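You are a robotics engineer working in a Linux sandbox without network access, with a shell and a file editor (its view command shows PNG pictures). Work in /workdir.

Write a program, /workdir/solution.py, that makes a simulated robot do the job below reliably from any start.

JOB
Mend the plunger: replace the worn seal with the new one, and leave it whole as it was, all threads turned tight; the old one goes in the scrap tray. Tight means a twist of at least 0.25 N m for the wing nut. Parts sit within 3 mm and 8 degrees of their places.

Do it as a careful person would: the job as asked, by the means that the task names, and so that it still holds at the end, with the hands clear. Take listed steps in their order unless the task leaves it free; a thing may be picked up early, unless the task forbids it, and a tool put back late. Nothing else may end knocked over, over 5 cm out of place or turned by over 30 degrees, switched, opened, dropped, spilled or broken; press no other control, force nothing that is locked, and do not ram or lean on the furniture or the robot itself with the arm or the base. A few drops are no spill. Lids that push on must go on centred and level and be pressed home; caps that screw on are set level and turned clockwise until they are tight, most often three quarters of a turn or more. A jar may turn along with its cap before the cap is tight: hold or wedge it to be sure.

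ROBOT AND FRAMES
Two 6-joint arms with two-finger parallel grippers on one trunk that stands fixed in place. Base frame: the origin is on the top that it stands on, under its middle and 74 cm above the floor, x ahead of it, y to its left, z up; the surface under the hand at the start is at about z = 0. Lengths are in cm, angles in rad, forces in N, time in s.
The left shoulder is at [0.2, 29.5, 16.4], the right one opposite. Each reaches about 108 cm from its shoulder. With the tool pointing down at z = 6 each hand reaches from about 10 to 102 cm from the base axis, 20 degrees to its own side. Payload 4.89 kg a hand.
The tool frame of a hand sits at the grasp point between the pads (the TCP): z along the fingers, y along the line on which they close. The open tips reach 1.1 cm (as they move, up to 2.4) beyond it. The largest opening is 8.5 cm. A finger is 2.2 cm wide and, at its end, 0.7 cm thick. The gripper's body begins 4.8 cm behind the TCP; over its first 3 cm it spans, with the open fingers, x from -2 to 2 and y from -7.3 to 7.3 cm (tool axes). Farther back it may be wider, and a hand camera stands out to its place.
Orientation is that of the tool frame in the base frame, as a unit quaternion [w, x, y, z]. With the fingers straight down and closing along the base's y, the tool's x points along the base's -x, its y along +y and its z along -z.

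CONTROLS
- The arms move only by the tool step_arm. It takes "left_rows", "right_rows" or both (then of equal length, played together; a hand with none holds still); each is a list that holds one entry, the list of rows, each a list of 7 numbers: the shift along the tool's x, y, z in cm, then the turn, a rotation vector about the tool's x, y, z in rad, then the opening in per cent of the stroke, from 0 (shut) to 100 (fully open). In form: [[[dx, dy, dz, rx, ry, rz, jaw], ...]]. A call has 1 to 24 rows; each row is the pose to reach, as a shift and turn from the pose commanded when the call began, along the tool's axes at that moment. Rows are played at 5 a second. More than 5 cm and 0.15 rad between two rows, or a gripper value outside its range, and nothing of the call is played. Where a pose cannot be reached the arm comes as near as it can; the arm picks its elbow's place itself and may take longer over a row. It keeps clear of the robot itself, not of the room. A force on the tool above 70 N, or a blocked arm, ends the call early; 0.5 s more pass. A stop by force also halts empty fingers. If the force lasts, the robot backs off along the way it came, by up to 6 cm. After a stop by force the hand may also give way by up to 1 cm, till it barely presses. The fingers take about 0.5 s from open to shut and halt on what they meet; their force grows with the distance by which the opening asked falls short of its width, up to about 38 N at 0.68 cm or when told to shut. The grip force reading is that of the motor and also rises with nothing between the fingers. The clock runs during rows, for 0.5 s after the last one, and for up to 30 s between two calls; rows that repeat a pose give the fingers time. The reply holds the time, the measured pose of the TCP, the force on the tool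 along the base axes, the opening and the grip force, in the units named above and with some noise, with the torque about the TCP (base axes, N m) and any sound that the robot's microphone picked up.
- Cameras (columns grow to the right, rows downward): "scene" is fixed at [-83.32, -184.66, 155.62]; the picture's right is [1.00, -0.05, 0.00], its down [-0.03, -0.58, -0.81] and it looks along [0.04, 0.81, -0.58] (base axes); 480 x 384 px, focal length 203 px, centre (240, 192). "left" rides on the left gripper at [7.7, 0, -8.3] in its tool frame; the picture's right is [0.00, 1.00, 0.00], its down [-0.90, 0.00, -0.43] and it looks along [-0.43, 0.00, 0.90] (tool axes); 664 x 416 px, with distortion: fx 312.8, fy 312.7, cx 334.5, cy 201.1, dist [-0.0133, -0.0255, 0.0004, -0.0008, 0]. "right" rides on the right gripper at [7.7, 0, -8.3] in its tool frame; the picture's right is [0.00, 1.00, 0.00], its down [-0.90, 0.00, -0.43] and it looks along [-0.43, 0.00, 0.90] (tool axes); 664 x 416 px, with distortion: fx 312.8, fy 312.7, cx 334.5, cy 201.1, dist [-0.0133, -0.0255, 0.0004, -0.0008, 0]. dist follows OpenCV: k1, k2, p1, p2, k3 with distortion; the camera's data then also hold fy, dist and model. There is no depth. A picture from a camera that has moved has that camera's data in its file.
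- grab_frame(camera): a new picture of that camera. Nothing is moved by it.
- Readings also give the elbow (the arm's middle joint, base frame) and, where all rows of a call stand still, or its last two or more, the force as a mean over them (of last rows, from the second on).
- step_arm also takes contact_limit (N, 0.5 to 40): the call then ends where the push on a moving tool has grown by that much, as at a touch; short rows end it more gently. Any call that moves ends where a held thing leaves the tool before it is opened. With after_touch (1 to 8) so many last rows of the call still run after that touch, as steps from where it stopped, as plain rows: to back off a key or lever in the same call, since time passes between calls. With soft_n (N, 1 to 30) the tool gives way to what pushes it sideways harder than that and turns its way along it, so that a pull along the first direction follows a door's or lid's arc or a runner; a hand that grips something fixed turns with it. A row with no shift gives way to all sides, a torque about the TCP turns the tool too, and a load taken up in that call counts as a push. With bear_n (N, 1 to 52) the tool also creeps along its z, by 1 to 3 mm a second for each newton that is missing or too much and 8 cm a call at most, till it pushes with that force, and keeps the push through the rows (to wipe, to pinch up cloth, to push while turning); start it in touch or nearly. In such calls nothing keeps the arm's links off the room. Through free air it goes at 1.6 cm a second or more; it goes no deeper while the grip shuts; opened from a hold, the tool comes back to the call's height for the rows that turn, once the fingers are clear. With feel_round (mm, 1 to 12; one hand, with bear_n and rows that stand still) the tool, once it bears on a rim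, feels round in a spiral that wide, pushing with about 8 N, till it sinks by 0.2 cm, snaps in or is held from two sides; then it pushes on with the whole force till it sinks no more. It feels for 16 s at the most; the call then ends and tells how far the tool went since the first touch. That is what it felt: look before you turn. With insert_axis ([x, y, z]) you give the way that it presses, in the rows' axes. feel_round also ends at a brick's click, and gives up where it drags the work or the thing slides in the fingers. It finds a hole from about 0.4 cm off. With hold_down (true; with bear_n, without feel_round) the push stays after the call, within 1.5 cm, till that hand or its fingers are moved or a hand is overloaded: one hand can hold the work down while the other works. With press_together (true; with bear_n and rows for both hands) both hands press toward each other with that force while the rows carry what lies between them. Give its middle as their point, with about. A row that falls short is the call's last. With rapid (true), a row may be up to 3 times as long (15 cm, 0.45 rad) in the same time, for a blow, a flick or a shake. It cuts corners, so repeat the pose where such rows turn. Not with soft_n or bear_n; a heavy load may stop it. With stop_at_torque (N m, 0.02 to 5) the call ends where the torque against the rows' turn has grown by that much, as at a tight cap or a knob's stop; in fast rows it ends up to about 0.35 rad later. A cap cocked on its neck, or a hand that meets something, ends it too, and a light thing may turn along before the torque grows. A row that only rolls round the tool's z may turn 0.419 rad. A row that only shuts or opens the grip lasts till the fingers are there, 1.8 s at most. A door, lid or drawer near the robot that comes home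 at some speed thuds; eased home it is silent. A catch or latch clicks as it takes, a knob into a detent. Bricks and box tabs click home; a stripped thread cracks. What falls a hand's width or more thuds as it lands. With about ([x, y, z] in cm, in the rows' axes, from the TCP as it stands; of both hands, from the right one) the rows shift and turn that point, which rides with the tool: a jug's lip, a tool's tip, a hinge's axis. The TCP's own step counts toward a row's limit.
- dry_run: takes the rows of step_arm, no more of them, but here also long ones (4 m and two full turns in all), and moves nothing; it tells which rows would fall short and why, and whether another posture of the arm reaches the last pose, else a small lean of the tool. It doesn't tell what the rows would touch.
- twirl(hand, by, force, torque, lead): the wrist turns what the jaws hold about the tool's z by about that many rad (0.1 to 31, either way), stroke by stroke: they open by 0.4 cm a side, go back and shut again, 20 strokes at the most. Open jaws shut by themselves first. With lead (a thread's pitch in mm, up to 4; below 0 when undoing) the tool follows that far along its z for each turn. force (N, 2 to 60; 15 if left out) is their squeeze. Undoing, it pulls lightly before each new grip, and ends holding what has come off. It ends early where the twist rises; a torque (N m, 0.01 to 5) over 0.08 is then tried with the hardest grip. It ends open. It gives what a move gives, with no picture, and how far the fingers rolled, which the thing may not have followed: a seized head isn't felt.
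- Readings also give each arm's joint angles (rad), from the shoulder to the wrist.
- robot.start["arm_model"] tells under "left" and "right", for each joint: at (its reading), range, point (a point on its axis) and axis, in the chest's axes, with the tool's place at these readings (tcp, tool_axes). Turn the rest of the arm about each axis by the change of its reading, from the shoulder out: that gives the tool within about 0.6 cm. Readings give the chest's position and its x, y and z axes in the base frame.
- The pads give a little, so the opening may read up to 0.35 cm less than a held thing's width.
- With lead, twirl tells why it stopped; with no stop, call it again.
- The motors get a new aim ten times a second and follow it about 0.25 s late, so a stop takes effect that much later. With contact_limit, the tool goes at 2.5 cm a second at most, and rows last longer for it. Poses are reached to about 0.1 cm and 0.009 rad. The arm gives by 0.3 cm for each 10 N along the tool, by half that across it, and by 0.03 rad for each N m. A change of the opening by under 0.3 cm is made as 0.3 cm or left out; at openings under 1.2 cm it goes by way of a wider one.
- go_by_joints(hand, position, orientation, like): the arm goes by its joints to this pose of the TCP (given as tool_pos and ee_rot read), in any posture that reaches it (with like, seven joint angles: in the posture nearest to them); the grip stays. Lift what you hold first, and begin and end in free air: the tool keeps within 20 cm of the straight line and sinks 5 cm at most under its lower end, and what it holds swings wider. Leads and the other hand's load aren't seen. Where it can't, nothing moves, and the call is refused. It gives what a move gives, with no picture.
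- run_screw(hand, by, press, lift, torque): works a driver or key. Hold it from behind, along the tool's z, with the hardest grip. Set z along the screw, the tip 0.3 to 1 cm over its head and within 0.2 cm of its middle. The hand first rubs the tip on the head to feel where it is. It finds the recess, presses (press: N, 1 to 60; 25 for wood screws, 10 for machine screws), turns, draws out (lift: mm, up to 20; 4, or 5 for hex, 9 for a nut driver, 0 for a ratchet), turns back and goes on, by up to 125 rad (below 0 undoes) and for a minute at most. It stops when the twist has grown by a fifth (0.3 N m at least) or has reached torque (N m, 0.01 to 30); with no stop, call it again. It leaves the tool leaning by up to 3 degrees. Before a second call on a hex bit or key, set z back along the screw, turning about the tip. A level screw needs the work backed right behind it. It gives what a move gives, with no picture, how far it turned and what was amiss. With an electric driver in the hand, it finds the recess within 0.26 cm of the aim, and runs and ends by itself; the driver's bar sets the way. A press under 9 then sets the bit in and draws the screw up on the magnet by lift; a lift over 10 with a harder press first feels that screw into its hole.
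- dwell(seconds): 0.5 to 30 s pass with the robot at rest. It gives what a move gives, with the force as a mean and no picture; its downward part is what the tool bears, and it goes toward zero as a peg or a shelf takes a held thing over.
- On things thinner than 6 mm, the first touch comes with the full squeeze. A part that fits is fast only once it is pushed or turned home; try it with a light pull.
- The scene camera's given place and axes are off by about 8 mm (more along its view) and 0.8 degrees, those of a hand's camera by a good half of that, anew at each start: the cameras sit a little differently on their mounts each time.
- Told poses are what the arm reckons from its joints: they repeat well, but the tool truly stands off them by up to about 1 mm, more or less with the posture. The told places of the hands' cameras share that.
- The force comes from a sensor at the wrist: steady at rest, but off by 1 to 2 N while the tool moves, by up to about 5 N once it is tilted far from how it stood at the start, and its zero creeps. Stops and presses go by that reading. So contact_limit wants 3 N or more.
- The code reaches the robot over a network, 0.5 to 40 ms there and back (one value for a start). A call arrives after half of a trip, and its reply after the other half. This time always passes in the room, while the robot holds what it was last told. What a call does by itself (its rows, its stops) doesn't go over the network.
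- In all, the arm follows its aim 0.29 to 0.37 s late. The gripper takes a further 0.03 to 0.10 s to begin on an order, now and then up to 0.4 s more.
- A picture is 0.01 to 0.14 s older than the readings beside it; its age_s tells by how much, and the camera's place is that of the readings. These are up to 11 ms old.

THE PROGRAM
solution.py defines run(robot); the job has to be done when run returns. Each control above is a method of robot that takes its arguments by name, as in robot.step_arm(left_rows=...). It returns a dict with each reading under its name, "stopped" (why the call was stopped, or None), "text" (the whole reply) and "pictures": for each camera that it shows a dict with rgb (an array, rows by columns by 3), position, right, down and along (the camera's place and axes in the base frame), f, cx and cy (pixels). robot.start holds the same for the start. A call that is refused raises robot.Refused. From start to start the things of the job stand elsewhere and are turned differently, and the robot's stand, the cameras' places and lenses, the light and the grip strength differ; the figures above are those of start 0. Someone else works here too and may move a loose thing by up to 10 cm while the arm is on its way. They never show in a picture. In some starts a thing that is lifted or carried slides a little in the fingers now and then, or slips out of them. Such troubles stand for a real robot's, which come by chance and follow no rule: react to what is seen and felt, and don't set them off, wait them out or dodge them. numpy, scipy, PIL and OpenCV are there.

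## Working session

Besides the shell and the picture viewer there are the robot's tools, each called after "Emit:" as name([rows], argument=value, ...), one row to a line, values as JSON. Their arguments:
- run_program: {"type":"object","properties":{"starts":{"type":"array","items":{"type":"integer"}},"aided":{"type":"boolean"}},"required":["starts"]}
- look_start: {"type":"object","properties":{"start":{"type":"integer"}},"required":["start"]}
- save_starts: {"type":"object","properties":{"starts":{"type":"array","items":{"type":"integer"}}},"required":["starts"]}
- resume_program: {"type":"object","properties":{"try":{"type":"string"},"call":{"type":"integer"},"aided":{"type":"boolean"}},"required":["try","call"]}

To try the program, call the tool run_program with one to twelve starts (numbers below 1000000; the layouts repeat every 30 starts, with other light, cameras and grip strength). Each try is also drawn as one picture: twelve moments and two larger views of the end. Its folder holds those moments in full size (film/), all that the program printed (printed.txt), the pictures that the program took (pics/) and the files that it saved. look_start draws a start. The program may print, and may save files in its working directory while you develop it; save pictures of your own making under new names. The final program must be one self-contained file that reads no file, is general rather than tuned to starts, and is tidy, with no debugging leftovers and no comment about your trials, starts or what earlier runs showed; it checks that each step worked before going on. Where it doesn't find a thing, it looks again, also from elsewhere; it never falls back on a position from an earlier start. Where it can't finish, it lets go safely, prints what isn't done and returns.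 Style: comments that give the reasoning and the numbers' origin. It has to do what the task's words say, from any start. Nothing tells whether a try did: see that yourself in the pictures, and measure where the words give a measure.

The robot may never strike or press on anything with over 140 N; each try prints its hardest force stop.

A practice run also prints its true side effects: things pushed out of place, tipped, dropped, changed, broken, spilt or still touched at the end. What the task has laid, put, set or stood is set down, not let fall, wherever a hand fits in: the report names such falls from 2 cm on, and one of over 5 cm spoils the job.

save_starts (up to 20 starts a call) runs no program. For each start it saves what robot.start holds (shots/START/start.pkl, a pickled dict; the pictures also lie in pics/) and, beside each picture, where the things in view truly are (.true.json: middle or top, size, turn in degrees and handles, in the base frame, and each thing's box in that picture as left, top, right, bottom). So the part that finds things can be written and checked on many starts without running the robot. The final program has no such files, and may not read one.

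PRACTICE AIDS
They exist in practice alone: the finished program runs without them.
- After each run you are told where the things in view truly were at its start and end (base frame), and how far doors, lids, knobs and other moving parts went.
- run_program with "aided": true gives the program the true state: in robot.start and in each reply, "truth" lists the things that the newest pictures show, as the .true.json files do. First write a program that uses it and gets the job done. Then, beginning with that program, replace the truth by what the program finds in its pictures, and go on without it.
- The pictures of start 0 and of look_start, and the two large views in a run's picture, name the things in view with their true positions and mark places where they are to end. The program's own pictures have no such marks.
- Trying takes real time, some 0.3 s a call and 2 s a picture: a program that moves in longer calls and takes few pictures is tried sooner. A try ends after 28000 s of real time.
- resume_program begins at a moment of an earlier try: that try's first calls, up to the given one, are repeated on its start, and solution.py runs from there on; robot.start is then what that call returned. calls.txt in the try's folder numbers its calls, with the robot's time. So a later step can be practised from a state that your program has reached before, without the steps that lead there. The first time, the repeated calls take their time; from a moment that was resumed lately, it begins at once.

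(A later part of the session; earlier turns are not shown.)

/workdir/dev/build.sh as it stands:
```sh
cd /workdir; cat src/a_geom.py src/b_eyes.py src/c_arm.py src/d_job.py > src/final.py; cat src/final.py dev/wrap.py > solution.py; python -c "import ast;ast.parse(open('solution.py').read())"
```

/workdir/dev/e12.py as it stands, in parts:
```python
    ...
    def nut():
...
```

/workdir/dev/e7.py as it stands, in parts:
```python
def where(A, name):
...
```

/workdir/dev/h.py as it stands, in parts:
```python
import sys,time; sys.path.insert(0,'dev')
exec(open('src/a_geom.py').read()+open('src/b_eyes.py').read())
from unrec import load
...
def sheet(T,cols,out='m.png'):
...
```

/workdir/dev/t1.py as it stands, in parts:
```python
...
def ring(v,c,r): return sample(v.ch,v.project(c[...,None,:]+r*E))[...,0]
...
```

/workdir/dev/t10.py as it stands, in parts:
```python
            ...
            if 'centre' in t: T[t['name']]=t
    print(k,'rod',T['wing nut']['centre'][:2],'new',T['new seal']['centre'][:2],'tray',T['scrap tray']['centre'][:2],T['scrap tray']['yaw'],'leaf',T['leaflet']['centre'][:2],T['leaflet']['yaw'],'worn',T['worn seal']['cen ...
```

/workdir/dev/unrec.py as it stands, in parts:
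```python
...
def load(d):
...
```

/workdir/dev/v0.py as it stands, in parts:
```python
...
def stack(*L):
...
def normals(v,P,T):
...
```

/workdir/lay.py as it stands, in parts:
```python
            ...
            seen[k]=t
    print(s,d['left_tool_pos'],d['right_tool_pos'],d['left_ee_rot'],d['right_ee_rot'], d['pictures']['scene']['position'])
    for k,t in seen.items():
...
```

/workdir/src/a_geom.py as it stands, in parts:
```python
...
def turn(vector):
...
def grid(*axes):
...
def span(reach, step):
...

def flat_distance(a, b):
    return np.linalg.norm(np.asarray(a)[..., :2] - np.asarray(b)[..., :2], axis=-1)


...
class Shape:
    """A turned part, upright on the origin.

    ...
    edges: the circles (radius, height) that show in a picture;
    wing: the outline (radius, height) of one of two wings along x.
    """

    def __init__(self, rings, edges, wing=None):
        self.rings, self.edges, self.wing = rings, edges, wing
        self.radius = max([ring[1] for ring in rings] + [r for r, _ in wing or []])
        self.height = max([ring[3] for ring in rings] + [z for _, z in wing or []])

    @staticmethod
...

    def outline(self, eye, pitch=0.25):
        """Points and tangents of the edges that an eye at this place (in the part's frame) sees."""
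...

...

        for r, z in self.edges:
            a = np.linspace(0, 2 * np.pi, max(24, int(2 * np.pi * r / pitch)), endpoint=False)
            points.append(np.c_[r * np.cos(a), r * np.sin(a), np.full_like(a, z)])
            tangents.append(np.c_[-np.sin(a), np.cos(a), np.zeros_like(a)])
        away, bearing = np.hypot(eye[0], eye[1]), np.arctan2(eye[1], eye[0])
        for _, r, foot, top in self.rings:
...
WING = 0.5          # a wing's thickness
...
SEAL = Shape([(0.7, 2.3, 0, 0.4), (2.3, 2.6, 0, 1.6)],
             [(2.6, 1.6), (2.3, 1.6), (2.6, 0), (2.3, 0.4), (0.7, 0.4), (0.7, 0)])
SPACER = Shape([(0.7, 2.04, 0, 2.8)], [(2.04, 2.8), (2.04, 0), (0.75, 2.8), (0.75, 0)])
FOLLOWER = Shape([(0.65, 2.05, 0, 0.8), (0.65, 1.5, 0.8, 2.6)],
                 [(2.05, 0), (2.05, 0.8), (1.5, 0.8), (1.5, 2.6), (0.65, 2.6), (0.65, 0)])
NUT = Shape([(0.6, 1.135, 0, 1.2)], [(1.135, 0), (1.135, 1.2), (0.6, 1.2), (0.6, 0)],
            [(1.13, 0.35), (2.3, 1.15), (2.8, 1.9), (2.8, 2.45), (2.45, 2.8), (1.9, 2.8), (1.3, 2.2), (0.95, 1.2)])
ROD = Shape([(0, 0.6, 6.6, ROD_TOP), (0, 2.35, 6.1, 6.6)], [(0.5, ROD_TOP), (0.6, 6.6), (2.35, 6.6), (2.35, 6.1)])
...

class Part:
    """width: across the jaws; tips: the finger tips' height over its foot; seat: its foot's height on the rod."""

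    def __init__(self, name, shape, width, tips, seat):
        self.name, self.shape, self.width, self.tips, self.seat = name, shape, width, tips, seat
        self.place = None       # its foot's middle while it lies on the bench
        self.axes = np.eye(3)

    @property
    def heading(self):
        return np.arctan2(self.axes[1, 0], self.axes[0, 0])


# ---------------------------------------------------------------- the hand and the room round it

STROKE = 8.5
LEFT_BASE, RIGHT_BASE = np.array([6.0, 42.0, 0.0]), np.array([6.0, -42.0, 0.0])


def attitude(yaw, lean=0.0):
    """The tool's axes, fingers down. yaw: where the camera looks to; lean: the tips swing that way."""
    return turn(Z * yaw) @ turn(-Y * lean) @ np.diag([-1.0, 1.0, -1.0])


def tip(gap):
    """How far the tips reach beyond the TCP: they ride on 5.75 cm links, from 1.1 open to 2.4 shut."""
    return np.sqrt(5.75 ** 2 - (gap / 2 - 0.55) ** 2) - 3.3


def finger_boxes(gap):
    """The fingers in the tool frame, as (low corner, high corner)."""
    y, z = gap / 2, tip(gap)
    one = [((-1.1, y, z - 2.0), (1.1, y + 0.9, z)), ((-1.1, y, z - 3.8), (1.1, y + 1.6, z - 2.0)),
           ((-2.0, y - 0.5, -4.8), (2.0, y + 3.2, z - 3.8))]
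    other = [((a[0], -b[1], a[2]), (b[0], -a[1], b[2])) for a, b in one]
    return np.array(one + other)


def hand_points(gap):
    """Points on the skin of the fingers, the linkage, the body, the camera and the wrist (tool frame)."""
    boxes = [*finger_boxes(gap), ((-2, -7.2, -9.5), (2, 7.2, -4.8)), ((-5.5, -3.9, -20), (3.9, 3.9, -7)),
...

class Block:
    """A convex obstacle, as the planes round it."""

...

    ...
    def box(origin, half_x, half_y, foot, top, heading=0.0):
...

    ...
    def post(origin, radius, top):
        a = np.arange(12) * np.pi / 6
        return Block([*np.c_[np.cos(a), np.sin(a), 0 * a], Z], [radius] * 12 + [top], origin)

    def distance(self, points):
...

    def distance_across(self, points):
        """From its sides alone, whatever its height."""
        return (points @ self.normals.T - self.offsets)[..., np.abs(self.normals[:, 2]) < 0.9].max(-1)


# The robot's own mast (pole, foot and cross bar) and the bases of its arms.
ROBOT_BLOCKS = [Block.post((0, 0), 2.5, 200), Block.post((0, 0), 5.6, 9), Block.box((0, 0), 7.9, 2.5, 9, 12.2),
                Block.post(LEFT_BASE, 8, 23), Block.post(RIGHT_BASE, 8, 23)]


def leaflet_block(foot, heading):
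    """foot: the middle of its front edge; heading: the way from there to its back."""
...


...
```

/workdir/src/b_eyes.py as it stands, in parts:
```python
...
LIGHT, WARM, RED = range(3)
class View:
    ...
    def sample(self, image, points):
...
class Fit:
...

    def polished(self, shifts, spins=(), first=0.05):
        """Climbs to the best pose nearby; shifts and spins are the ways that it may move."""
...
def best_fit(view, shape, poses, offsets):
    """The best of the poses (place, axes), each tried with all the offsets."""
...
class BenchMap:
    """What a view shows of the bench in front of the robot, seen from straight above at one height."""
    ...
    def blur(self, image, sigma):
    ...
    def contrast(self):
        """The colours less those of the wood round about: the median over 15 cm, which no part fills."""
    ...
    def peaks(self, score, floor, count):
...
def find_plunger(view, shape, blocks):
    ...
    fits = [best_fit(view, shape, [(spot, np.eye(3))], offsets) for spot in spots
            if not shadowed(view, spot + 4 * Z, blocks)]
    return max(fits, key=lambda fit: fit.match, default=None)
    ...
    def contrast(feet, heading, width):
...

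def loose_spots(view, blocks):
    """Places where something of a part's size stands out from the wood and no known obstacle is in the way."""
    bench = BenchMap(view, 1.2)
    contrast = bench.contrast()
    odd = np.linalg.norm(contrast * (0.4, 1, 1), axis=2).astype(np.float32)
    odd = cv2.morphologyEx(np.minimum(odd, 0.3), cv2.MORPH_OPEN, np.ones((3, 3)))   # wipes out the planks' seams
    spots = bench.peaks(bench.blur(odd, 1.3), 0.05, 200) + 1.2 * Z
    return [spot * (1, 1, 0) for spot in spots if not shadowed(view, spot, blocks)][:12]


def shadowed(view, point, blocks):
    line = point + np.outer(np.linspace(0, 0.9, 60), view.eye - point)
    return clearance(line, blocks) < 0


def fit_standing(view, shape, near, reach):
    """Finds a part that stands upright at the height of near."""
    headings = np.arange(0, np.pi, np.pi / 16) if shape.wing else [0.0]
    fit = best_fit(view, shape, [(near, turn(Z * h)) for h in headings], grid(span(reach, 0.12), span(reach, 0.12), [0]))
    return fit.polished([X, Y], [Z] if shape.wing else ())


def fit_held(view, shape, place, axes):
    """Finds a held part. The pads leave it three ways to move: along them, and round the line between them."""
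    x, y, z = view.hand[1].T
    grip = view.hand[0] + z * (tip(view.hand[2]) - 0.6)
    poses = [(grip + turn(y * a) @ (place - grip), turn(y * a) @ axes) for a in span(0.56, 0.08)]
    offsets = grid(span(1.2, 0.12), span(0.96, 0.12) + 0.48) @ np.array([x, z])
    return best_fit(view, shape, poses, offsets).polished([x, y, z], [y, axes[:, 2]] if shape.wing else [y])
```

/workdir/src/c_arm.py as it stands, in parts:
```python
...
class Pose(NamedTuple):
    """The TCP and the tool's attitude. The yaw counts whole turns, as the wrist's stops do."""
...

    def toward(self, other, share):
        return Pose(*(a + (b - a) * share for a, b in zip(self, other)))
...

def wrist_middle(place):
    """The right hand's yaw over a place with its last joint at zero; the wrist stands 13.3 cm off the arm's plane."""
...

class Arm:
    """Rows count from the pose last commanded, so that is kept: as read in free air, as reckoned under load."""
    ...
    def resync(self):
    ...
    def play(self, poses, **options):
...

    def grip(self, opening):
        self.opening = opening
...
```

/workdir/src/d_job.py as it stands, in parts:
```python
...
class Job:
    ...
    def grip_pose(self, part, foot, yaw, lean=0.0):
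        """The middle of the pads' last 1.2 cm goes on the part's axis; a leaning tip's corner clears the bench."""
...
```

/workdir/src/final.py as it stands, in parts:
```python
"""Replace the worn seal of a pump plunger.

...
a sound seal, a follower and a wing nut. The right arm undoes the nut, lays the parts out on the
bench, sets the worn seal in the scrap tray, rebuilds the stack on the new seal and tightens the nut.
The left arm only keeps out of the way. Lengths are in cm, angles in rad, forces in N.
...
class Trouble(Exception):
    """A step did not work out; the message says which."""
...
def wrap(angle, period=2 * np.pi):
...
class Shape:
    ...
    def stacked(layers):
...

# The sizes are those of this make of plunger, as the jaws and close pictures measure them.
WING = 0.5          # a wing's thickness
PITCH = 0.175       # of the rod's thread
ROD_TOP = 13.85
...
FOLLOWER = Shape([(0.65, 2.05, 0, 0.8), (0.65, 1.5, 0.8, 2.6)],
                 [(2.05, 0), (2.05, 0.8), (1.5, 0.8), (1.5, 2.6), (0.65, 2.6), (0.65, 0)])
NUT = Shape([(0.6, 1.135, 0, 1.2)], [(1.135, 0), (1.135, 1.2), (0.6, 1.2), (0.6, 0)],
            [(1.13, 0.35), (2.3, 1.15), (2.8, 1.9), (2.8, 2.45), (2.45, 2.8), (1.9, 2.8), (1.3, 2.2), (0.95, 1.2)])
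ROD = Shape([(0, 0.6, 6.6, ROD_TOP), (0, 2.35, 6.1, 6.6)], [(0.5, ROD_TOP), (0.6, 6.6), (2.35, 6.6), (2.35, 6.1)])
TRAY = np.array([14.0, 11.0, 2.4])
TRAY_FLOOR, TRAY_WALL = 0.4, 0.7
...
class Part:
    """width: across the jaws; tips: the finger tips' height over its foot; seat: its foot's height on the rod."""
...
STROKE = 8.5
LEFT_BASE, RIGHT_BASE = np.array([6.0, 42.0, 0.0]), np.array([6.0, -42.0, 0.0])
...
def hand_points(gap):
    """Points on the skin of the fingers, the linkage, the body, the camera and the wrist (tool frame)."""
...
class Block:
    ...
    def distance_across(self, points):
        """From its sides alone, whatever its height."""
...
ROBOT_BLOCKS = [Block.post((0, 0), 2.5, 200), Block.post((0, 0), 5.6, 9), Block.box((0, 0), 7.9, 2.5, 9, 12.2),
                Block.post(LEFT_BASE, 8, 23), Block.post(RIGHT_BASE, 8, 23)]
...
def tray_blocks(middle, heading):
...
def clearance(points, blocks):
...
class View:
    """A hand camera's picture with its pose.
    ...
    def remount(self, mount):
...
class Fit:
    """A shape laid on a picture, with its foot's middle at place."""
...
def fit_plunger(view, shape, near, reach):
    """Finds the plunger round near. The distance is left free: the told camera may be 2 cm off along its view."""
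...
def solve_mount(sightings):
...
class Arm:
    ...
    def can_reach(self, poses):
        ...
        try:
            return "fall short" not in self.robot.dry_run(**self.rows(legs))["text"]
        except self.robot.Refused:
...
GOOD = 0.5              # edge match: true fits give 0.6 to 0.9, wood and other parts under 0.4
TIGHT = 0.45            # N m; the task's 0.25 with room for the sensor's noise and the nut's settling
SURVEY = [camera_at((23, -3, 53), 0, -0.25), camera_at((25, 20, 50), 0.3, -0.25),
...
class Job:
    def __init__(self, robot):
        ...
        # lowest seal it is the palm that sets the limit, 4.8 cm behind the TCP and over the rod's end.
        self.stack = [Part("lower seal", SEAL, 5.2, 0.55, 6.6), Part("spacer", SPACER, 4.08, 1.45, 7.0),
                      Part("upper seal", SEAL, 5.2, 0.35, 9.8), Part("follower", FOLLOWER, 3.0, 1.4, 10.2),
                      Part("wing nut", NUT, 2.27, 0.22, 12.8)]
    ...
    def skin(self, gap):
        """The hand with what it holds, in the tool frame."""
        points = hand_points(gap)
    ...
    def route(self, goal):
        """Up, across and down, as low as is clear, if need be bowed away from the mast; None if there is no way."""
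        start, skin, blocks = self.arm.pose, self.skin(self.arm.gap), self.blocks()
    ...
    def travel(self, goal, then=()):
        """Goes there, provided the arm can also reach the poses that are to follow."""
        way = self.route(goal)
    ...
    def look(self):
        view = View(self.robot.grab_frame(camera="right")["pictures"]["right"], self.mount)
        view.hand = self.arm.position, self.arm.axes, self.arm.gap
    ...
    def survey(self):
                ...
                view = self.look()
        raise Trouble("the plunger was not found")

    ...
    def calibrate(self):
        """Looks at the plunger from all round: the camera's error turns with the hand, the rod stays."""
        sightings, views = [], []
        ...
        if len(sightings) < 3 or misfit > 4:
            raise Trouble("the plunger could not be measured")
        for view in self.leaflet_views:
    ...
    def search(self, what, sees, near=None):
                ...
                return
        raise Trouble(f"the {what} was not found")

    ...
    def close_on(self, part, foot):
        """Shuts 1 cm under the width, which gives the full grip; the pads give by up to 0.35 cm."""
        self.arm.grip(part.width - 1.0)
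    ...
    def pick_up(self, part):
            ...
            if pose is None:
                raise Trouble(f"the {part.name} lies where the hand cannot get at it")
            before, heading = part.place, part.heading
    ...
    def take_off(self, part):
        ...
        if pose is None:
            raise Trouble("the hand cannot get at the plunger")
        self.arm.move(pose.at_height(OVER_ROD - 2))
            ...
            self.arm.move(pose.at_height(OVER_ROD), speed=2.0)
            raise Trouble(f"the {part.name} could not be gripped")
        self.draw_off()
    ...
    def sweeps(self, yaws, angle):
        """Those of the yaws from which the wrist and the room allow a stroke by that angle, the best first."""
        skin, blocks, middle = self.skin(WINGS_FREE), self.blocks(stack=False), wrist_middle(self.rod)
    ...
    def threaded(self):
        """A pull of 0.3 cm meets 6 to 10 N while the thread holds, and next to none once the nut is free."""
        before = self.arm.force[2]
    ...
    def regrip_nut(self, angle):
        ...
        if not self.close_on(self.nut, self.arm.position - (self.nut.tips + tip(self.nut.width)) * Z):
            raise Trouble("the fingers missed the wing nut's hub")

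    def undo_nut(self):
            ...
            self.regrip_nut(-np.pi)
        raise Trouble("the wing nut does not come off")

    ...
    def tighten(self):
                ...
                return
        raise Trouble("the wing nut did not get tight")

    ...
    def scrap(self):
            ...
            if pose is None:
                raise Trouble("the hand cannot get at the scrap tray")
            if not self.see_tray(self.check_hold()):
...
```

View /workdir/start0/pics/000_scene.png

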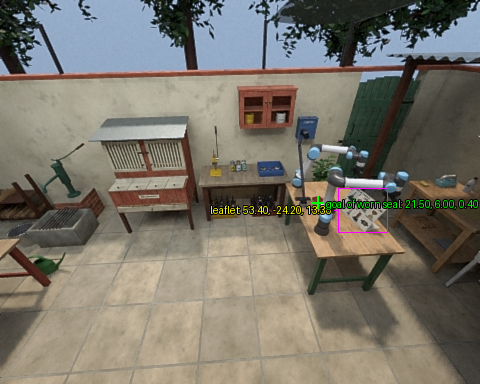

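```bash
cd /workdir; python3 - <<'E'
exec(open('dev/h.py').read())
R=load('data/021_start1')
T=[cv2.resize(R[i]['pic']['rgb'][::-1,::-1],(830,520)) for i in (0,1,3,len(R)-1)]
sheet(T,2)
E
```

```text
(no output)
```

View /workdir/m.png

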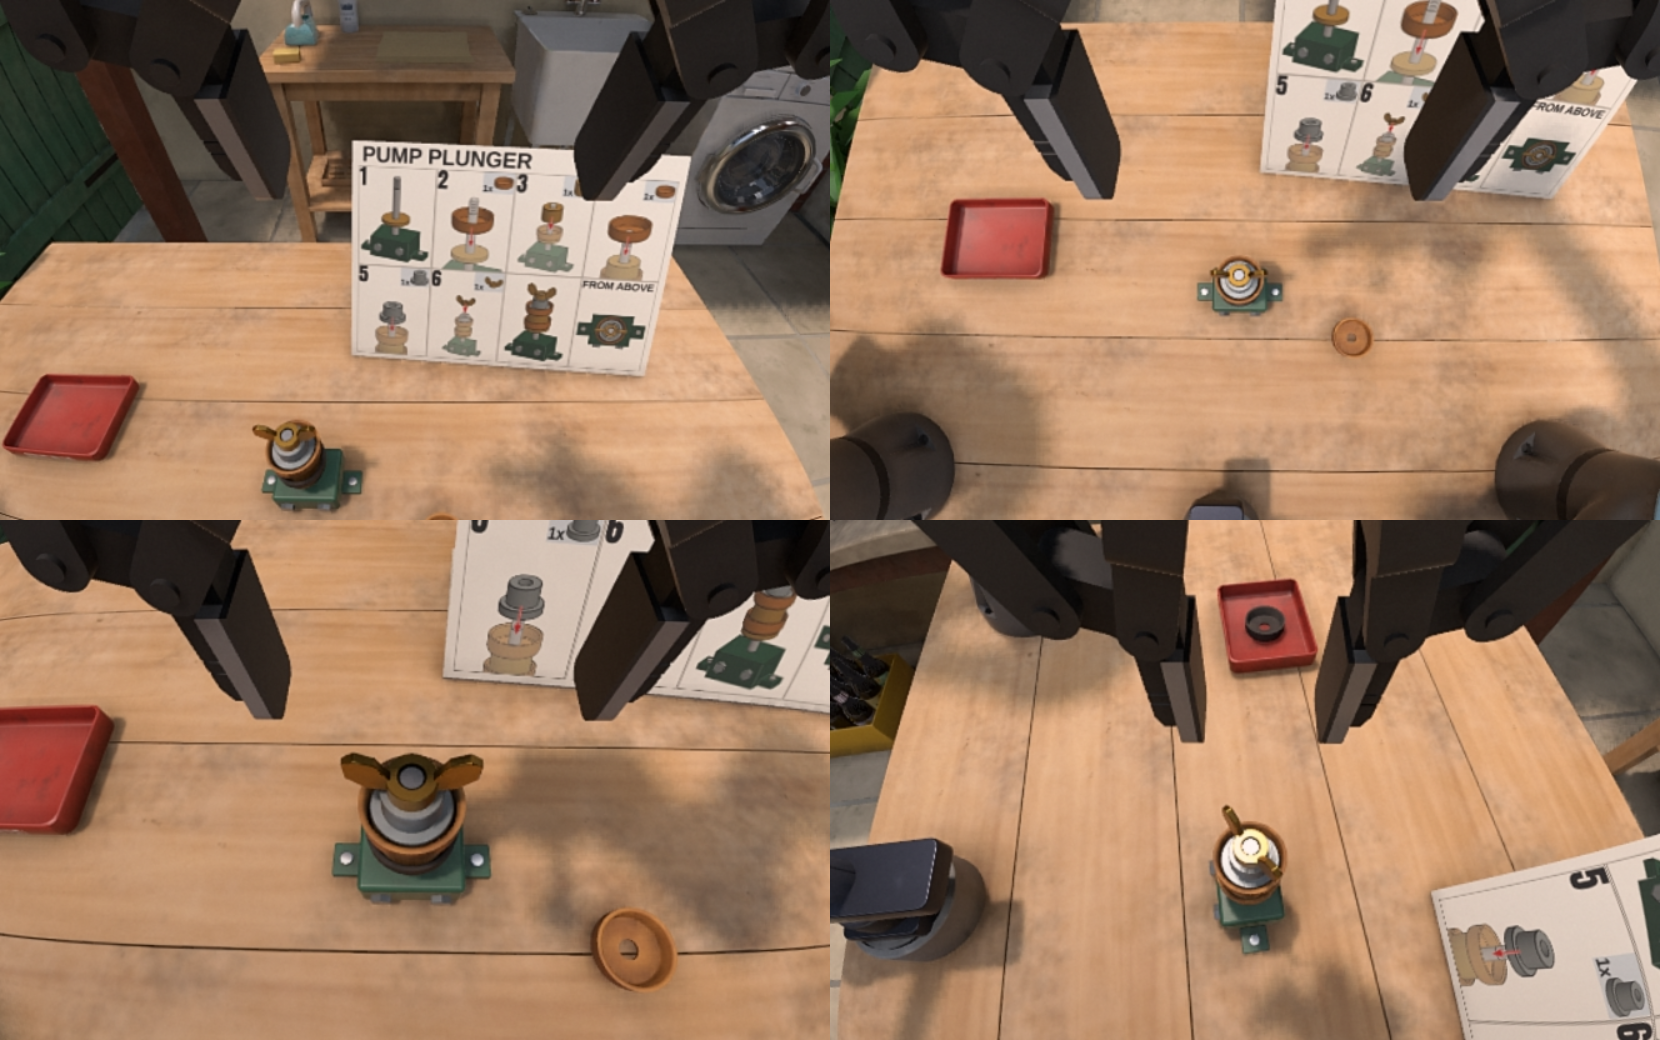

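```bash
cd /workdir; mkdir -p old; cp -r src old/src_v1
python3 - <<'E'
import re
p='src/a_geom.py'; s=open(p).read()
def rep(a,b):
    global s
    assert s.count(a)==1,(s.count(a),a)
    s=s.replace(a,b)
rep('''    wing: the outline (radius, height) of one of two wings along x.
    """

    def __init__(self, rings, edges, wing=None):
        self.rings, self.edges, self.wing = rings, edges, wing
        self.radius = max([ring[1] for ring in rings] + [r for r, _ in wing or []])
        self.height = max([ring[3] for ring in rings] + [z for _, z in wing or []])
''','''    wing: the outline (radius, height) of one of two wings along x;
    rests: the tilts about x at which it can lie on a flat top;
    waist: the height at which it is widest, where the jaws take it when it has toppled.
    """

    def __init__(self, rings, edges, wing=(), rests=(0.0,), waist=0.0):
        self.rings, self.edges, self.wing, self.rests, self.waist = rings, edges, wing, rests, waist
        self.hull = np.vstack([circle(24) * r + z * Z for _, r, *ends in rings for z in ends]
                              + [grid((-r, r), (-WING / 2, WING / 2), [z]) for r, z in wing])
        self.radius, _, self.height = self.hull.max(0)
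''')
rep('''    def outline(self, eye, pitch=0.25):''','''    def resting(self, spot, heading, tilt):
        """Its foot's middle and its axes when it lies with its middle over the spot."""
        axes = turn(Z * heading) @ turn(X * tilt)
        return spot - axes[:, 2] * (1, 1, 0) * self.height / 2 - (self.hull @ axes[2]).min() * Z, axes

    def outline(self, eye, pitch=0.25):''')
rep('''            a = np.linspace(0, 2 * np.pi, max(24, int(2 * np.pi * r / pitch)), endpoint=False)
            points.append(np.c_[r * np.cos(a), r * np.sin(a), np.full_like(a, z)])
            tangents.append(np.c_[-np.sin(a), np.cos(a), np.zeros_like(a)])
''','''            spokes = circle(max(24, int(2 * np.pi * r / pitch)))
            points.append(spokes * r + z * Z)
            tangents.append(np.cross(Z, spokes))
''')
rep('''def flat_distance(a, b):''','''def circle(n):
    a = np.arange(n) * 2 * np.pi / n
    return np.c_[np.cos(a), np.sin(a), 0 * a]


def flat_distance(a, b):''')
rep('''(0.7, 0.4), (0.7, 0)])
SPACER = Shape([(0.7, 2.04, 0, 2.8)], [(2.04, 2.8), (2.04, 0), (0.75, 2.8), (0.75, 0)])''','''(0.7, 0.4), (0.7, 0)],
             rests=(0.0, np.pi / 2, np.pi), waist=0.8)
SPACER = Shape([(0.7, 2.04, 0, 2.8)], [(2.04, 2.8), (2.04, 0), (0.75, 2.8), (0.75, 0)],
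               rests=(0.0, np.pi / 2), waist=1.4)''')
rep('''(0.65, 2.6), (0.65, 0)])''','''(0.65, 2.6), (0.65, 0)],
                 rests=(0.0, 1.87, np.pi), waist=0.4)''')
rep('''(1.3, 2.2), (0.95, 1.2)])''','''(1.3, 2.2), (0.95, 1.2)],
            rests=(0.0, 2.08), waist=2.2)''')
a=s.index('class Part:'); b=s.index('# ---------------------------------------------------------------- the hand and')
s=s[:a]+'''class Part:
    """seat: its foot's height on the rod. Upright, it is gripped where it has this width,
    with the finger tips so far over its foot."""

    def __init__(self, name, shape, seat, width, tips):
        self.name, self.shape, self.seat, self.width, self.tips = name, shape, seat, width, tips
        self.place = None       # its foot's middle; None while it is held or missing
        self.axes = np.eye(3)
        self.lost_at = None

    @property
    def heading(self):
        return np.arctan2(self.axes[1, 0], self.axes[0, 0])

    @property
    def tilt(self):
        return np.arccos(np.clip(self.axes[2, 2], -1, 1))

    @property
    def hull(self):
        return self.shape.hull @ self.axes.T + self.place

    @property
    def spot(self):
        """The point under its middle on what it lies on."""
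        return np.r_[(self.place + self.axes[:, 2] * self.shape.height / 2)[:2], self.hull[:, 2].min()]

    @property
    def pinch(self):
        """The point that goes between the pads, and its width there."""
        if self.tilt < 0.1:
            return self.place + (self.tips + PAD) * Z, self.width
        return self.place + self.shape.waist * self.axes[:, 2], 2 * self.shape.radius

    def block(self):
        return Block.post(self.spot, flat_distance(self.hull, self.spot).max(), self.hull[:, 2].max())

    def lose(self, near):
        self.place, self.lost_at = None, near * (1, 1, 0)


'''+s[b:]
rep('''STROKE = 8.5
''','''STROKE = 8.5
PAD = 0.6           # a thing is pinched so far behind the finger tips
ARM_RADIUS = 6.0    # of the wrist's joints and the forearm
''')
rep('''class Block:''','''def arm_heading(point):
    """The way of the right arm's plane with its wrist over the point, which stands 13.3 cm to the left of it."""
    x, y = point[:2] - RIGHT_BASE[:2]
    return np.arctan2(y, x) - np.arcsin(min(1.0, 13.3 / np.hypot(x, y)))


def arm_points(tcp, along):
    """The middle line of the right arm from the wrist to the elbow, which is up; along is the tool's z.
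    The links' lengths are those of the robot's arm model."""
    wrist = tcp - 24.2 * along
    side = turn(Z * arm_heading(wrist)) @ Y
    link = np.cross(along, side)
    bend = wrist - 10.0 * link / np.linalg.norm(link)
    end, shoulder = bend - 12.6 * side, RIGHT_BASE + 16.3 * Z + 0.7 * side
    far = np.linalg.norm(end - shoulder)
    out, ahead = (end - shoulder) / far, (42.5 ** 2 - 39.2 ** 2 + far ** 2) / (2 * far)
    elbow = shoulder + ahead * out + np.sqrt(max(0, 42.5 ** 2 - ahead ** 2)) * np.cross(out, side)
    return np.vstack([np.linspace(wrist, bend, 4), np.linspace(bend, end, 5), np.linspace(end, elbow, 14)])


class Block:''')
rep('''        a = np.arange(12) * np.pi / 6
        return Block([*np.c_[np.cos(a), np.sin(a), 0 * a], Z], [radius] * 12 + [top], origin)
''','''        return Block([*circle(12), Z], [radius] * 12 + [top], origin)
''')
rep('''[..., np.abs(self.normals[:, 2]) < 0.9].max(-1)
''','''[..., np.abs(self.normals[:, 2]) < 0.9].max(-1)

    def hides(self, points, eye, margin=0.0):
        """Which lines of sight go through it: they come in by the last plane before they leave by the first."""
        start, end = (p @ self.normals.T - self.offsets - margin for p in (points, eye))
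        cross = start / (start - end + 1e-9)
        return np.where(start > 0, np.where(end > 0, 2, cross), 0).max(-1) < np.where(end > 0, cross, 1).min(-1)
''')
rep('''def leaflet_block(foot, heading):''','''def clamp_blocks(rod):
    """The clamp's body, its lugs and the heads of its bolts."""
    return [Block.box(rod, 2.6, 3.6, -5, 4.0), Block.box(rod, 1.3, 5.8, -5, 1.0), Block.box(rod, 3.3, 2.8, -5, 2.9)]


def leaflet_block(foot, heading):''')
open(p,'w').write(s)

p='src/b_eyes.py'; s=open(p).read()
rep('''    def polished(self, shifts''','''    @property
    def evidence(self):
        """Weighs poses with few and many edges against each other: each edge counts by what it has over chance."""
        return (self.match - 0.3) * len(self.points)

    def polished(self, shifts''')
a=s.index('def loose_spots')
s=s[:a]+'''def loose_spots(view, blocks):
    """Places where something of a part's size stands out from the wood, the known obstacles left out."""
    bench = BenchMap(view, 1.2)
    odd = np.linalg.norm(bench.contrast() * (0.4, 1, 1), axis=2).astype(np.float32)
    odd = cv2.morphologyEx(np.minimum(odd, 0.3), cv2.MORPH_OPEN, np.ones((3, 3)))   # wipes out the planks' seams
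    for block in blocks:
        bench.seen[bench.seen] = ~block.hides(bench.points[bench.seen], view.eye, 0.3)
    return list(bench.peaks(bench.blur(odd * bench.seen, 1.3), 0.04, 12))


def fit_resting(view, shape, spot, reach, tilt=0.0):
    """Finds a part that lies at that tilt within reach of the spot, at the spot's height."""
    if abs(np.sin(tilt)) > 0.1:
        headings = np.arange(32) * np.pi / 16
    else:
        headings = np.arange(16) * np.pi / 16 if shape.wing else [0.0]
    fit = best_fit(view, shape, [shape.resting(spot, heading, tilt) for heading in headings],
                   grid(span(reach, 0.12), span(reach, 0.12), [0]))
    return fit.polished([X, Y], [Z] if len(headings) > 1 else ())


def seal_warmth(view, place, axes):
    """The colour of the side of a seal's wall that faces the camera."""
    toward = (view.eye - place) @ axes
    spokes = np.array([turn(Z * (np.arctan2(toward[1], toward[0]) + a)) @ X for a in span(0.9, 0.1)])
    wall = place + (spokes * SEAL.radius + 0.8 * Z) @ axes.T
    return np.median(view.sample(view.colours, wall)[:, WARM])
'''
rep('''            if not shadowed(view, spot + 4 * Z, blocks)]''','''            if not any(block.hides(spot + 4 * Z, view.eye) for block in blocks)]''')
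open(p,'w').write(s)

p='src/c_arm.py'; s=open(p).read()
rep('''    def toward(self, other, share):''','''    def drawn_back(self, by):
        return self._replace(p=self.p - by * self.axes[:, 2])

    def toward(self, other, share):''')
a=s.index('def wrist_middle'); b=s.index('class Arm:')
s=s[:a]+'''def grip_pose(point, width, yaw, lean=0.0, floor=0.0):
    """Puts the point between the pads, midway across their 2.2 cm. A point close over the floor goes
    nearer to their lower corner, which stays 0.18 cm clear: the arm's error is about 0.1 cm."""
    sin, cos, room = abs(np.sin(lean)), np.cos(lean), point[2] - floor - 0.18
    behind = min(PAD, room / (sin + cos))
    inward = min(1.1, (room - behind * cos) / sin) if lean else 1.1
    return Pose(point - attitude(yaw, lean) @ (np.sign(lean) * (1.1 - inward), 0, tip(width) - behind), yaw, lean)


WRIST_RANGE = 2.8       # the last joint is at zero with the yaw along the arm's plane, and stops at 3.05


def yaws_at(place, first=0.0, step=np.pi / 12):
    return [yaw for yaw in first + span(3 * np.pi, step) if abs(yaw - arm_heading(place)) < WRIST_RANGE]


'''+s[b:]
rep('''    def grip(self, opening):''','''    def feel_round(self, width, way):
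        """Pushes lightly down (way -1) or up (1) with the upright tool and spirals till a bore finds the rod."""
        self.play([self.pose] * 3, bear_n=5.0, feel_round=width, insert_axis=[0, 0, -way])
        self.resync()

    def grip(self, opening):''')
open(p,'w').write(s)
E
grep -n "left the tool" -r runs/021_start4/log.txt runs/021_start23/log.txt | cut -c1-260; grep -B3 -A3 "take_off follower" runs/021_start4/log.txt | cut -c1-200;  tail -5 runs/021_start23/calls_dev.txt; tail -5 runs/021_start4/calls_dev.txt
```

```text
runs/021_start4/log.txt:14:[105 224]   stop: row 8 (right hand): the held thing left the tool; the comman [21.11, 22.56, 7.87] [-1.0, 0.8, 0.1] gap 2.0
runs/021_start23/log.txt:75:[262 519]   stop: row 5 (right hand): the held thing left the tool; the comman [17.9, 7.34, 16.17] [-0.1, -0.3, -0.7] gap 1.25
[89 194]   hold wing nut pic 7 slid [0. 0. 0.] tilt 0.1 | err [0.15 0.04 0.05] true tilt 0 
[89 194] set_down 
[91 199]   stop: row 10 touch; the commanded pose now lies on the row's line, [22.47, -14.98, 2.6] [-0.8, 0.4, -0.1] gap 2.28
[93 203] take_off follower
[96 207]   approach (array([14.91, -1.92, 13.97]), np.float64(1.05), 0.0)
[102 219] lay_down 
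[105 224]   stop: row 8 (right hand): the held thing left the tool; the comman [21.11, 22.56, 7.87] [-1.0, 0.8, 0.1] gap 2.0
256 510.8 ['pick_up'] [17.93, 7.32, 6.14] [0.12, 0.26, -0.23] [-0.02, 0.06, 0.0] 3.85 0.0
257 514.1 ['pick_up'] [17.94, 7.42, 2.65] [-0.1, 0.1, 0.1] [-0.03, -0.03, 0.0] 3.85 0.0
258 515.4 ['pick_up'] [17.94, 7.42, 2.65] [-0.27, -0.15, 0.29] [-0.04, -0.07, -0.01] 2.2 22.7
260 517.4 ['pick_up'] [17.91, 7.36, 6.65] [-0.15, -0.22, -1.18] [0.03, -0.03, -0.02] 2.2 22.8
262 519.1 ['do_up_nut'] [17.9, 7.34, 16.17] [-0.1, -0.3, -0.7] [0.03, -0.03, -0.02] 1.25 0.1
99 213.2 ['take_off'] [14.94, -1.85, 14.0] [-0.9, 0.8, 0.3] [-0.12, -0.12, 0.02] 4.6 0.1
100 214.4 ['take_off'] [14.93, -1.85, 14.01] [-1.28, 0.46, 0.56] [-0.04, -0.17, 0.02] 2.96 30.4
102 218.8 ['take_off'] [14.87, -1.94, 20.53] [-1.0, 0.3, -2.0] [-0.04, -0.14, 0.0] 2.96 30.5
104 222.5 ['lay_down'] [21.12, 22.58, 20.48] [-1.24, 0.24, -2.24] [-0.02, -0.18, 0.0] 2.96 29.9
105 224.4 ['lay_down'] [21.11, 22.56, 7.87] [-1.0, 0.8, 0.1] [-0.11, -0.14, 0.02] 2.0 0.1
```

```bash
cd /workdir; cat > src/d_job.py <<'E'

# ---------------------------------------------------------------- the job

OVER_ROD = 20.5         # TCP height at which the open fingers and any held part clear the whole plunger
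HOVER = 7.0             # the last look at a part is from so far back along the fingers
PLAY = 1.6              # the jaws open so much wider than a part
SLIDE = 1.3             # a part can hang so much lower than it was gripped; further, it leaves the pads
WINGS_FREE = 7.5        # opening at which the fingers swing clear of the wings
PUSHING = 3.6           # opening at which the fingers' edges meet the wings, 0.9 rad from straight
GOOD = 0.5              # edge match: true fits give 0.6 to 0.9, wood and other parts under 0.4
TIGHT = 0.4             # N m; the task's 0.25 with room for the sensor's noise and creep
LEANS = (0.0, -0.25, 0.25, -0.5, 0.45, -0.75, 0.65, -1.0)   # any further, the body or the camera meets the bench
AHEAD = [camera_at((15, -14, 50), 0, 0.35), camera_at((20, 5, 55), 0, 0.15)]
SURVEY = [camera_at((23, -3, 53), 0, -0.25), camera_at((25, 20, 50), 0.3, -0.25),
          camera_at((28, -24, 50), 0, -0.35), camera_at((42, 0, 53), 0, -0.25), camera_at((14, -14, 50), 0, -0.5)]


class Hold(NamedTuple):
    """A part in the fingers: its width between them, and its foot and its axes in the tool frame."""
    part: Part
    width: float
    foot: np.ndarray
    axes: np.ndarray


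def level_lean(up):
    """The tool's lean at which a held part stands upright; up is the part's axis in the tool frame."""
    return np.arctan2(-up[0], -up[2])


def allowed(lean):
    return float(np.clip(lean, min(LEANS), max(LEANS)))


class Job:
    def __init__(self, robot):
        self.robot = robot
        self.arm, self.idle = Arm(robot, "right"), Arm(robot, "left")
        self.mount = np.zeros(6)
        self.leaflet = self.rod = self.tray = self.overview = None
        self.leaflet_views = []
        # The tips go as deep as what lies below allows, less 0.2 cm for the arm's error. At the
        # lowest seal it is the palm that sets the limit, 4.8 cm behind the TCP and over the rod's end.
        self.stack = [Part("lower seal", SEAL, 6.6, 5.2, 0.55), Part("spacer", SPACER, 7.0, 4.08, 1.45),
                      Part("upper seal", SEAL, 9.8, 5.2, 0.35), Part("follower", FOLLOWER, 10.2, 3.0, 1.4),
                      Part("wing nut", NUT, 12.8, 2.27, 0.22)]
        self.nut, self.nut_height = self.stack[-1], self.stack[-1].seat
        self.new = Part("new seal", SEAL, 6.6, 5.2, 0.55)
        self.parts = self.stack + [self.new]
        self.worn = self.wanted = self.black_below = None
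        self.hold = None
        self.tried, self.failed = None, []      # the pose last chosen, and those chosen before a mishap
        self.parked = self.scrapped = self.tight = self.inspected = False

    # ---- the room

    def plunger_shape(self):
        return Shape.stacked([(ROD, 0)] + [(part.shape, part.seat) for part in self.stack])

    def blocks(self, but=None, stack=True):
        blocks = list(ROBOT_BLOCKS)
        if self.leaflet is not None:
            blocks.append(self.leaflet)
        if self.tray is not None:
            blocks += tray_blocks(*self.tray)
        if self.rod is not None:
            blocks += clamp_blocks(self.rod)
            if stack:
                top = ROD_TOP + NUT.height if self.nut in self.stack else max(
                    [6.6] + [part.seat + part.shape.height for part in self.stack])
                blocks += [Block.post(self.rod, NUT.radius, top), Block.post(self.rod, 0.8, ROD_TOP)]
        return blocks + [part.block() for part in self.parts if part.place is not None and part is not but]

    def in_tray(self, spot):
        middle, heading = self.tray
        return (np.abs((spot - middle) @ turn(Z * heading))[:2] < TRAY[:2] / 2).all()

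    def skin(self, gap):
        """The hand with what it holds, in the tool frame."""
        points = hand_points(gap)
        if self.hold:
            points = np.vstack([points, self.hold.foot + self.hold.part.shape.hull @ self.hold.axes.T])
        return points

    @staticmethod
    def room(poses, skin, blocks):
        """The least clearance of hand and arm on the straight ways through the poses."""
        along = [poses[0]]
        for a, b in zip(poses, poses[1:]):
            n = a.steps_to(b, 2.0, 0.2)
            along += [a.toward(b, (i + 1) / n) for i in range(n)]
        hand = np.vstack([skin @ pose.axes.T + pose.p for pose in along])
        arm = np.vstack([arm_points(pose.p, pose.axes[:, 2]) for pose in along])
        return min(clearance(hand, blocks), min(clearance(arm, blocks), arm[:, 2].min()) - ARM_RADIUS)

    def route(self, goal):
        """Up, across and down, as low as is clear, if need be bowed away from the mast; None if there is no way."""
        start, skin, blocks = self.arm.pose, self.skin(self.arm.gap), self.blocks()
        need = min(1.5, *(self.room([pose], skin, blocks) - 0.2 for pose in (start, goal)))
        for rise, bow in sorted(itertools.product(range(0, 32, 4), (0, 10)), key=sum):
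            z = max(start.p[2], goal.p[2]) + rise
            middle = start.toward(goal, 0.5).at_height(z)
            way = [start.at_height(z), *[middle._replace(p=middle.p + bow * X)] * (bow > 0), goal.at_height(z), goal]
            if self.room([start] + way, skin, blocks) >= need:
                return way
        return None

    def travel(self, goal, then=()):
        """Goes there, provided the arm can also reach the poses that are to follow."""
        way = self.route(goal)
        if way is None or not self.arm.can_reach(way + list(then)):
            return False
        for pose in way:
            if self.arm.pose.steps_to(pose, 0.3, 0.03) > 1:
                self.arm.move(pose, speed=3.0 if self.hold else 4.5)
                self.check_grip()
        return True

    def visit(self, pose):
        return self.room([pose], self.skin(self.arm.gap), self.blocks()) > 1.5 and self.travel(pose)

    def approach(self, choices, gap, blocks, hover, tries=80):
        """Goes to hover(pose) for the best of the choices (cost, pose) and gives that pose. Beside a low
        cost it prefers room round the hand, little turning and what has not gone wrong before."""
        skin, ranked = self.skin(gap), []
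        for cost, pose in choices:
            room = self.room([pose, hover(pose)], skin, blocks)
            if room > 0.25:
                cost += 3 * max(0, 1.6 - room) + 2 * sum(pose.steps_to(bad, 2.0, 0.2) == 1 for bad in self.failed)
                cost += 0.15 * abs(pose.yaw - self.arm.pose.yaw) + 0.2 * abs(pose.yaw - arm_heading(pose.p))
                ranked.append((cost, len(ranked), pose))
        for _, _, pose in sorted(ranked)[:tries]:
            if self.travel(hover(pose), [pose.raised(-0.3)]):
                self.tried = pose
                return pose
        return None

    def withdraw(self, by):
        """Back along the fingers, or straight up if that has more room."""
        pose, skin, blocks = self.arm.pose, self.skin(self.arm.gap), self.blocks()
        self.arm.move(max(pose.drawn_back(by), pose.raised(by), key=lambda end: min(
            0.5, self.room([pose.toward(end, 0.3), end], skin, blocks))), speed=2.0)
        self.check_grip()

    # ---- looking

    def look(self):
        view = View(self.robot.grab_frame(camera="right")["pictures"]["right"], self.mount)
        view.hand = self.arm.position, self.arm.axes, self.arm.gap
        return view

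    def park_left(self):
        """Both hands start higher than anything on the bench. The left arm stands up tall, close to its
        base where no wall can be, and turns to the back, which takes its shoulder away from the bench."""
        self.idle.move(self.idle.pose.at_height(45.0))
        for heading in np.linspace(0, 2.6, 6):
            self.idle.move(Pose(LEFT_BASE + turn(Z * heading) @ (20, -13.3, 68), heading))

    def survey(self):
        """Finds the leaflet and the plunger, from further places if the first look misses one."""
        self.arm.opening = STROKE
        self.arm.move(self.arm.pose.at_height(45.0))
        self.leaflet_views = []
        for pose in [AHEAD[0], SURVEY[0], AHEAD[1]]:
            self.arm.move(pose)
            self.leaflet_views.append(self.look())
            if len(self.leaflet_views) > 1 and self.place_leaflet():
                break
        view = self.overview = self.leaflet_views[1]
        self.rod = None
        for pose in SURVEY[1:] + [None]:
            fit = find_plunger(view, self.plunger_shape(), self.blocks())
            if fit and fit.match > 0.42:        # from so high up the edges are fainter
                self.rod = fit.place
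                return
            if pose and self.visit(pose):
                view = self.look()
        raise Trouble("the plunger was not found")

    def place_leaflet(self):
        foot, heading, contrast = find_leaflet(self.leaflet_views)
        found = contrast > 0.12         # 0.25 is the most; a wrong place gives about half of a true one
        self.leaflet = leaflet_block(foot, heading) if found else None
        return found

    def calibrate(self):
        """Looks at the plunger from all round: the camera's error turns with the hand, the rod stays."""
        sightings, misfit = [], np.inf
        for shift, z, yaw, reach in (((0, 0), 30, 0, 2.0), ((0, 0), OVER_ROD, 0, 1.2), ((0, 0), OVER_ROD, np.pi / 2, 1.2),
                                     ((3, 7), OVER_ROD, np.pi / 2, 0.7), ((0, 0), OVER_ROD, -np.pi / 2, 0.7)):
            if self.travel(Pose(self.rod + (*shift, z), yaw)):
                view = self.look()
                fit = fit_plunger(view, self.plunger_shape(), self.rod, reach)
                if fit.match > GOOD:
                    sightings.append((view, (fit.place + 11 * Z - view.eye) @ view.axes))
                    self.mount, self.rod, misfit = solve_mount(sightings)
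        if len(sightings) < 3 or misfit > 4:
            raise Trouble("the plunger could not be measured")
        for view in self.leaflet_views:
            view.remount(self.mount)
        self.place_leaflet()
        return [view for view, _ in sightings]

    def get_bearings(self):
        if not self.parked:
            self.parked = True
            self.park_left()
        self.survey()
        views = self.calibrate()
        if not self.see_tray(self.overview):
            self.search("scrap tray", self.see_tray)
        # The worn seal has gone black; a sound one is as warm in colour as the new one.
        warmth = {seal: np.median([seal_warmth(view, self.rod + seal.seat * Z, np.eye(3)) for view in views
                                   if flat_distance(view.eye, self.rod) > 6])
                  for seal in self.stack if seal.shape is SEAL}
        self.worn, self.black_below = min(warmth, key=warmth.get), np.mean(list(warmth.values()))
        self.new.seat, self.new.tips = self.worn.seat, self.worn.tips
        self.wanted = [self.new if part is self.worn else part for part in self.stack]
        self.see_part(self.overview, self.new)

    def see_tray(self, view):
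        found = find_tray(view)
        if found and found[2] > 0.6:
            self.tray = found[:2]
            return True
        return False

    def see_part(self, view, part):
        """Looks for a loose part in one picture, in each way that it can lie: first where it was, then all over."""
        others = [other.spot for other in self.parts if other is not part and other.place is not None]

        def believable(fit):
            if fit.match < GOOD or any(flat_distance(fit.place, spot) < 2.5 for spot in others):
                return False
            return part.shape is not SEAL or (
                seal_warmth(view, fit.place, fit.axes) < self.black_below) == (part is self.worn)

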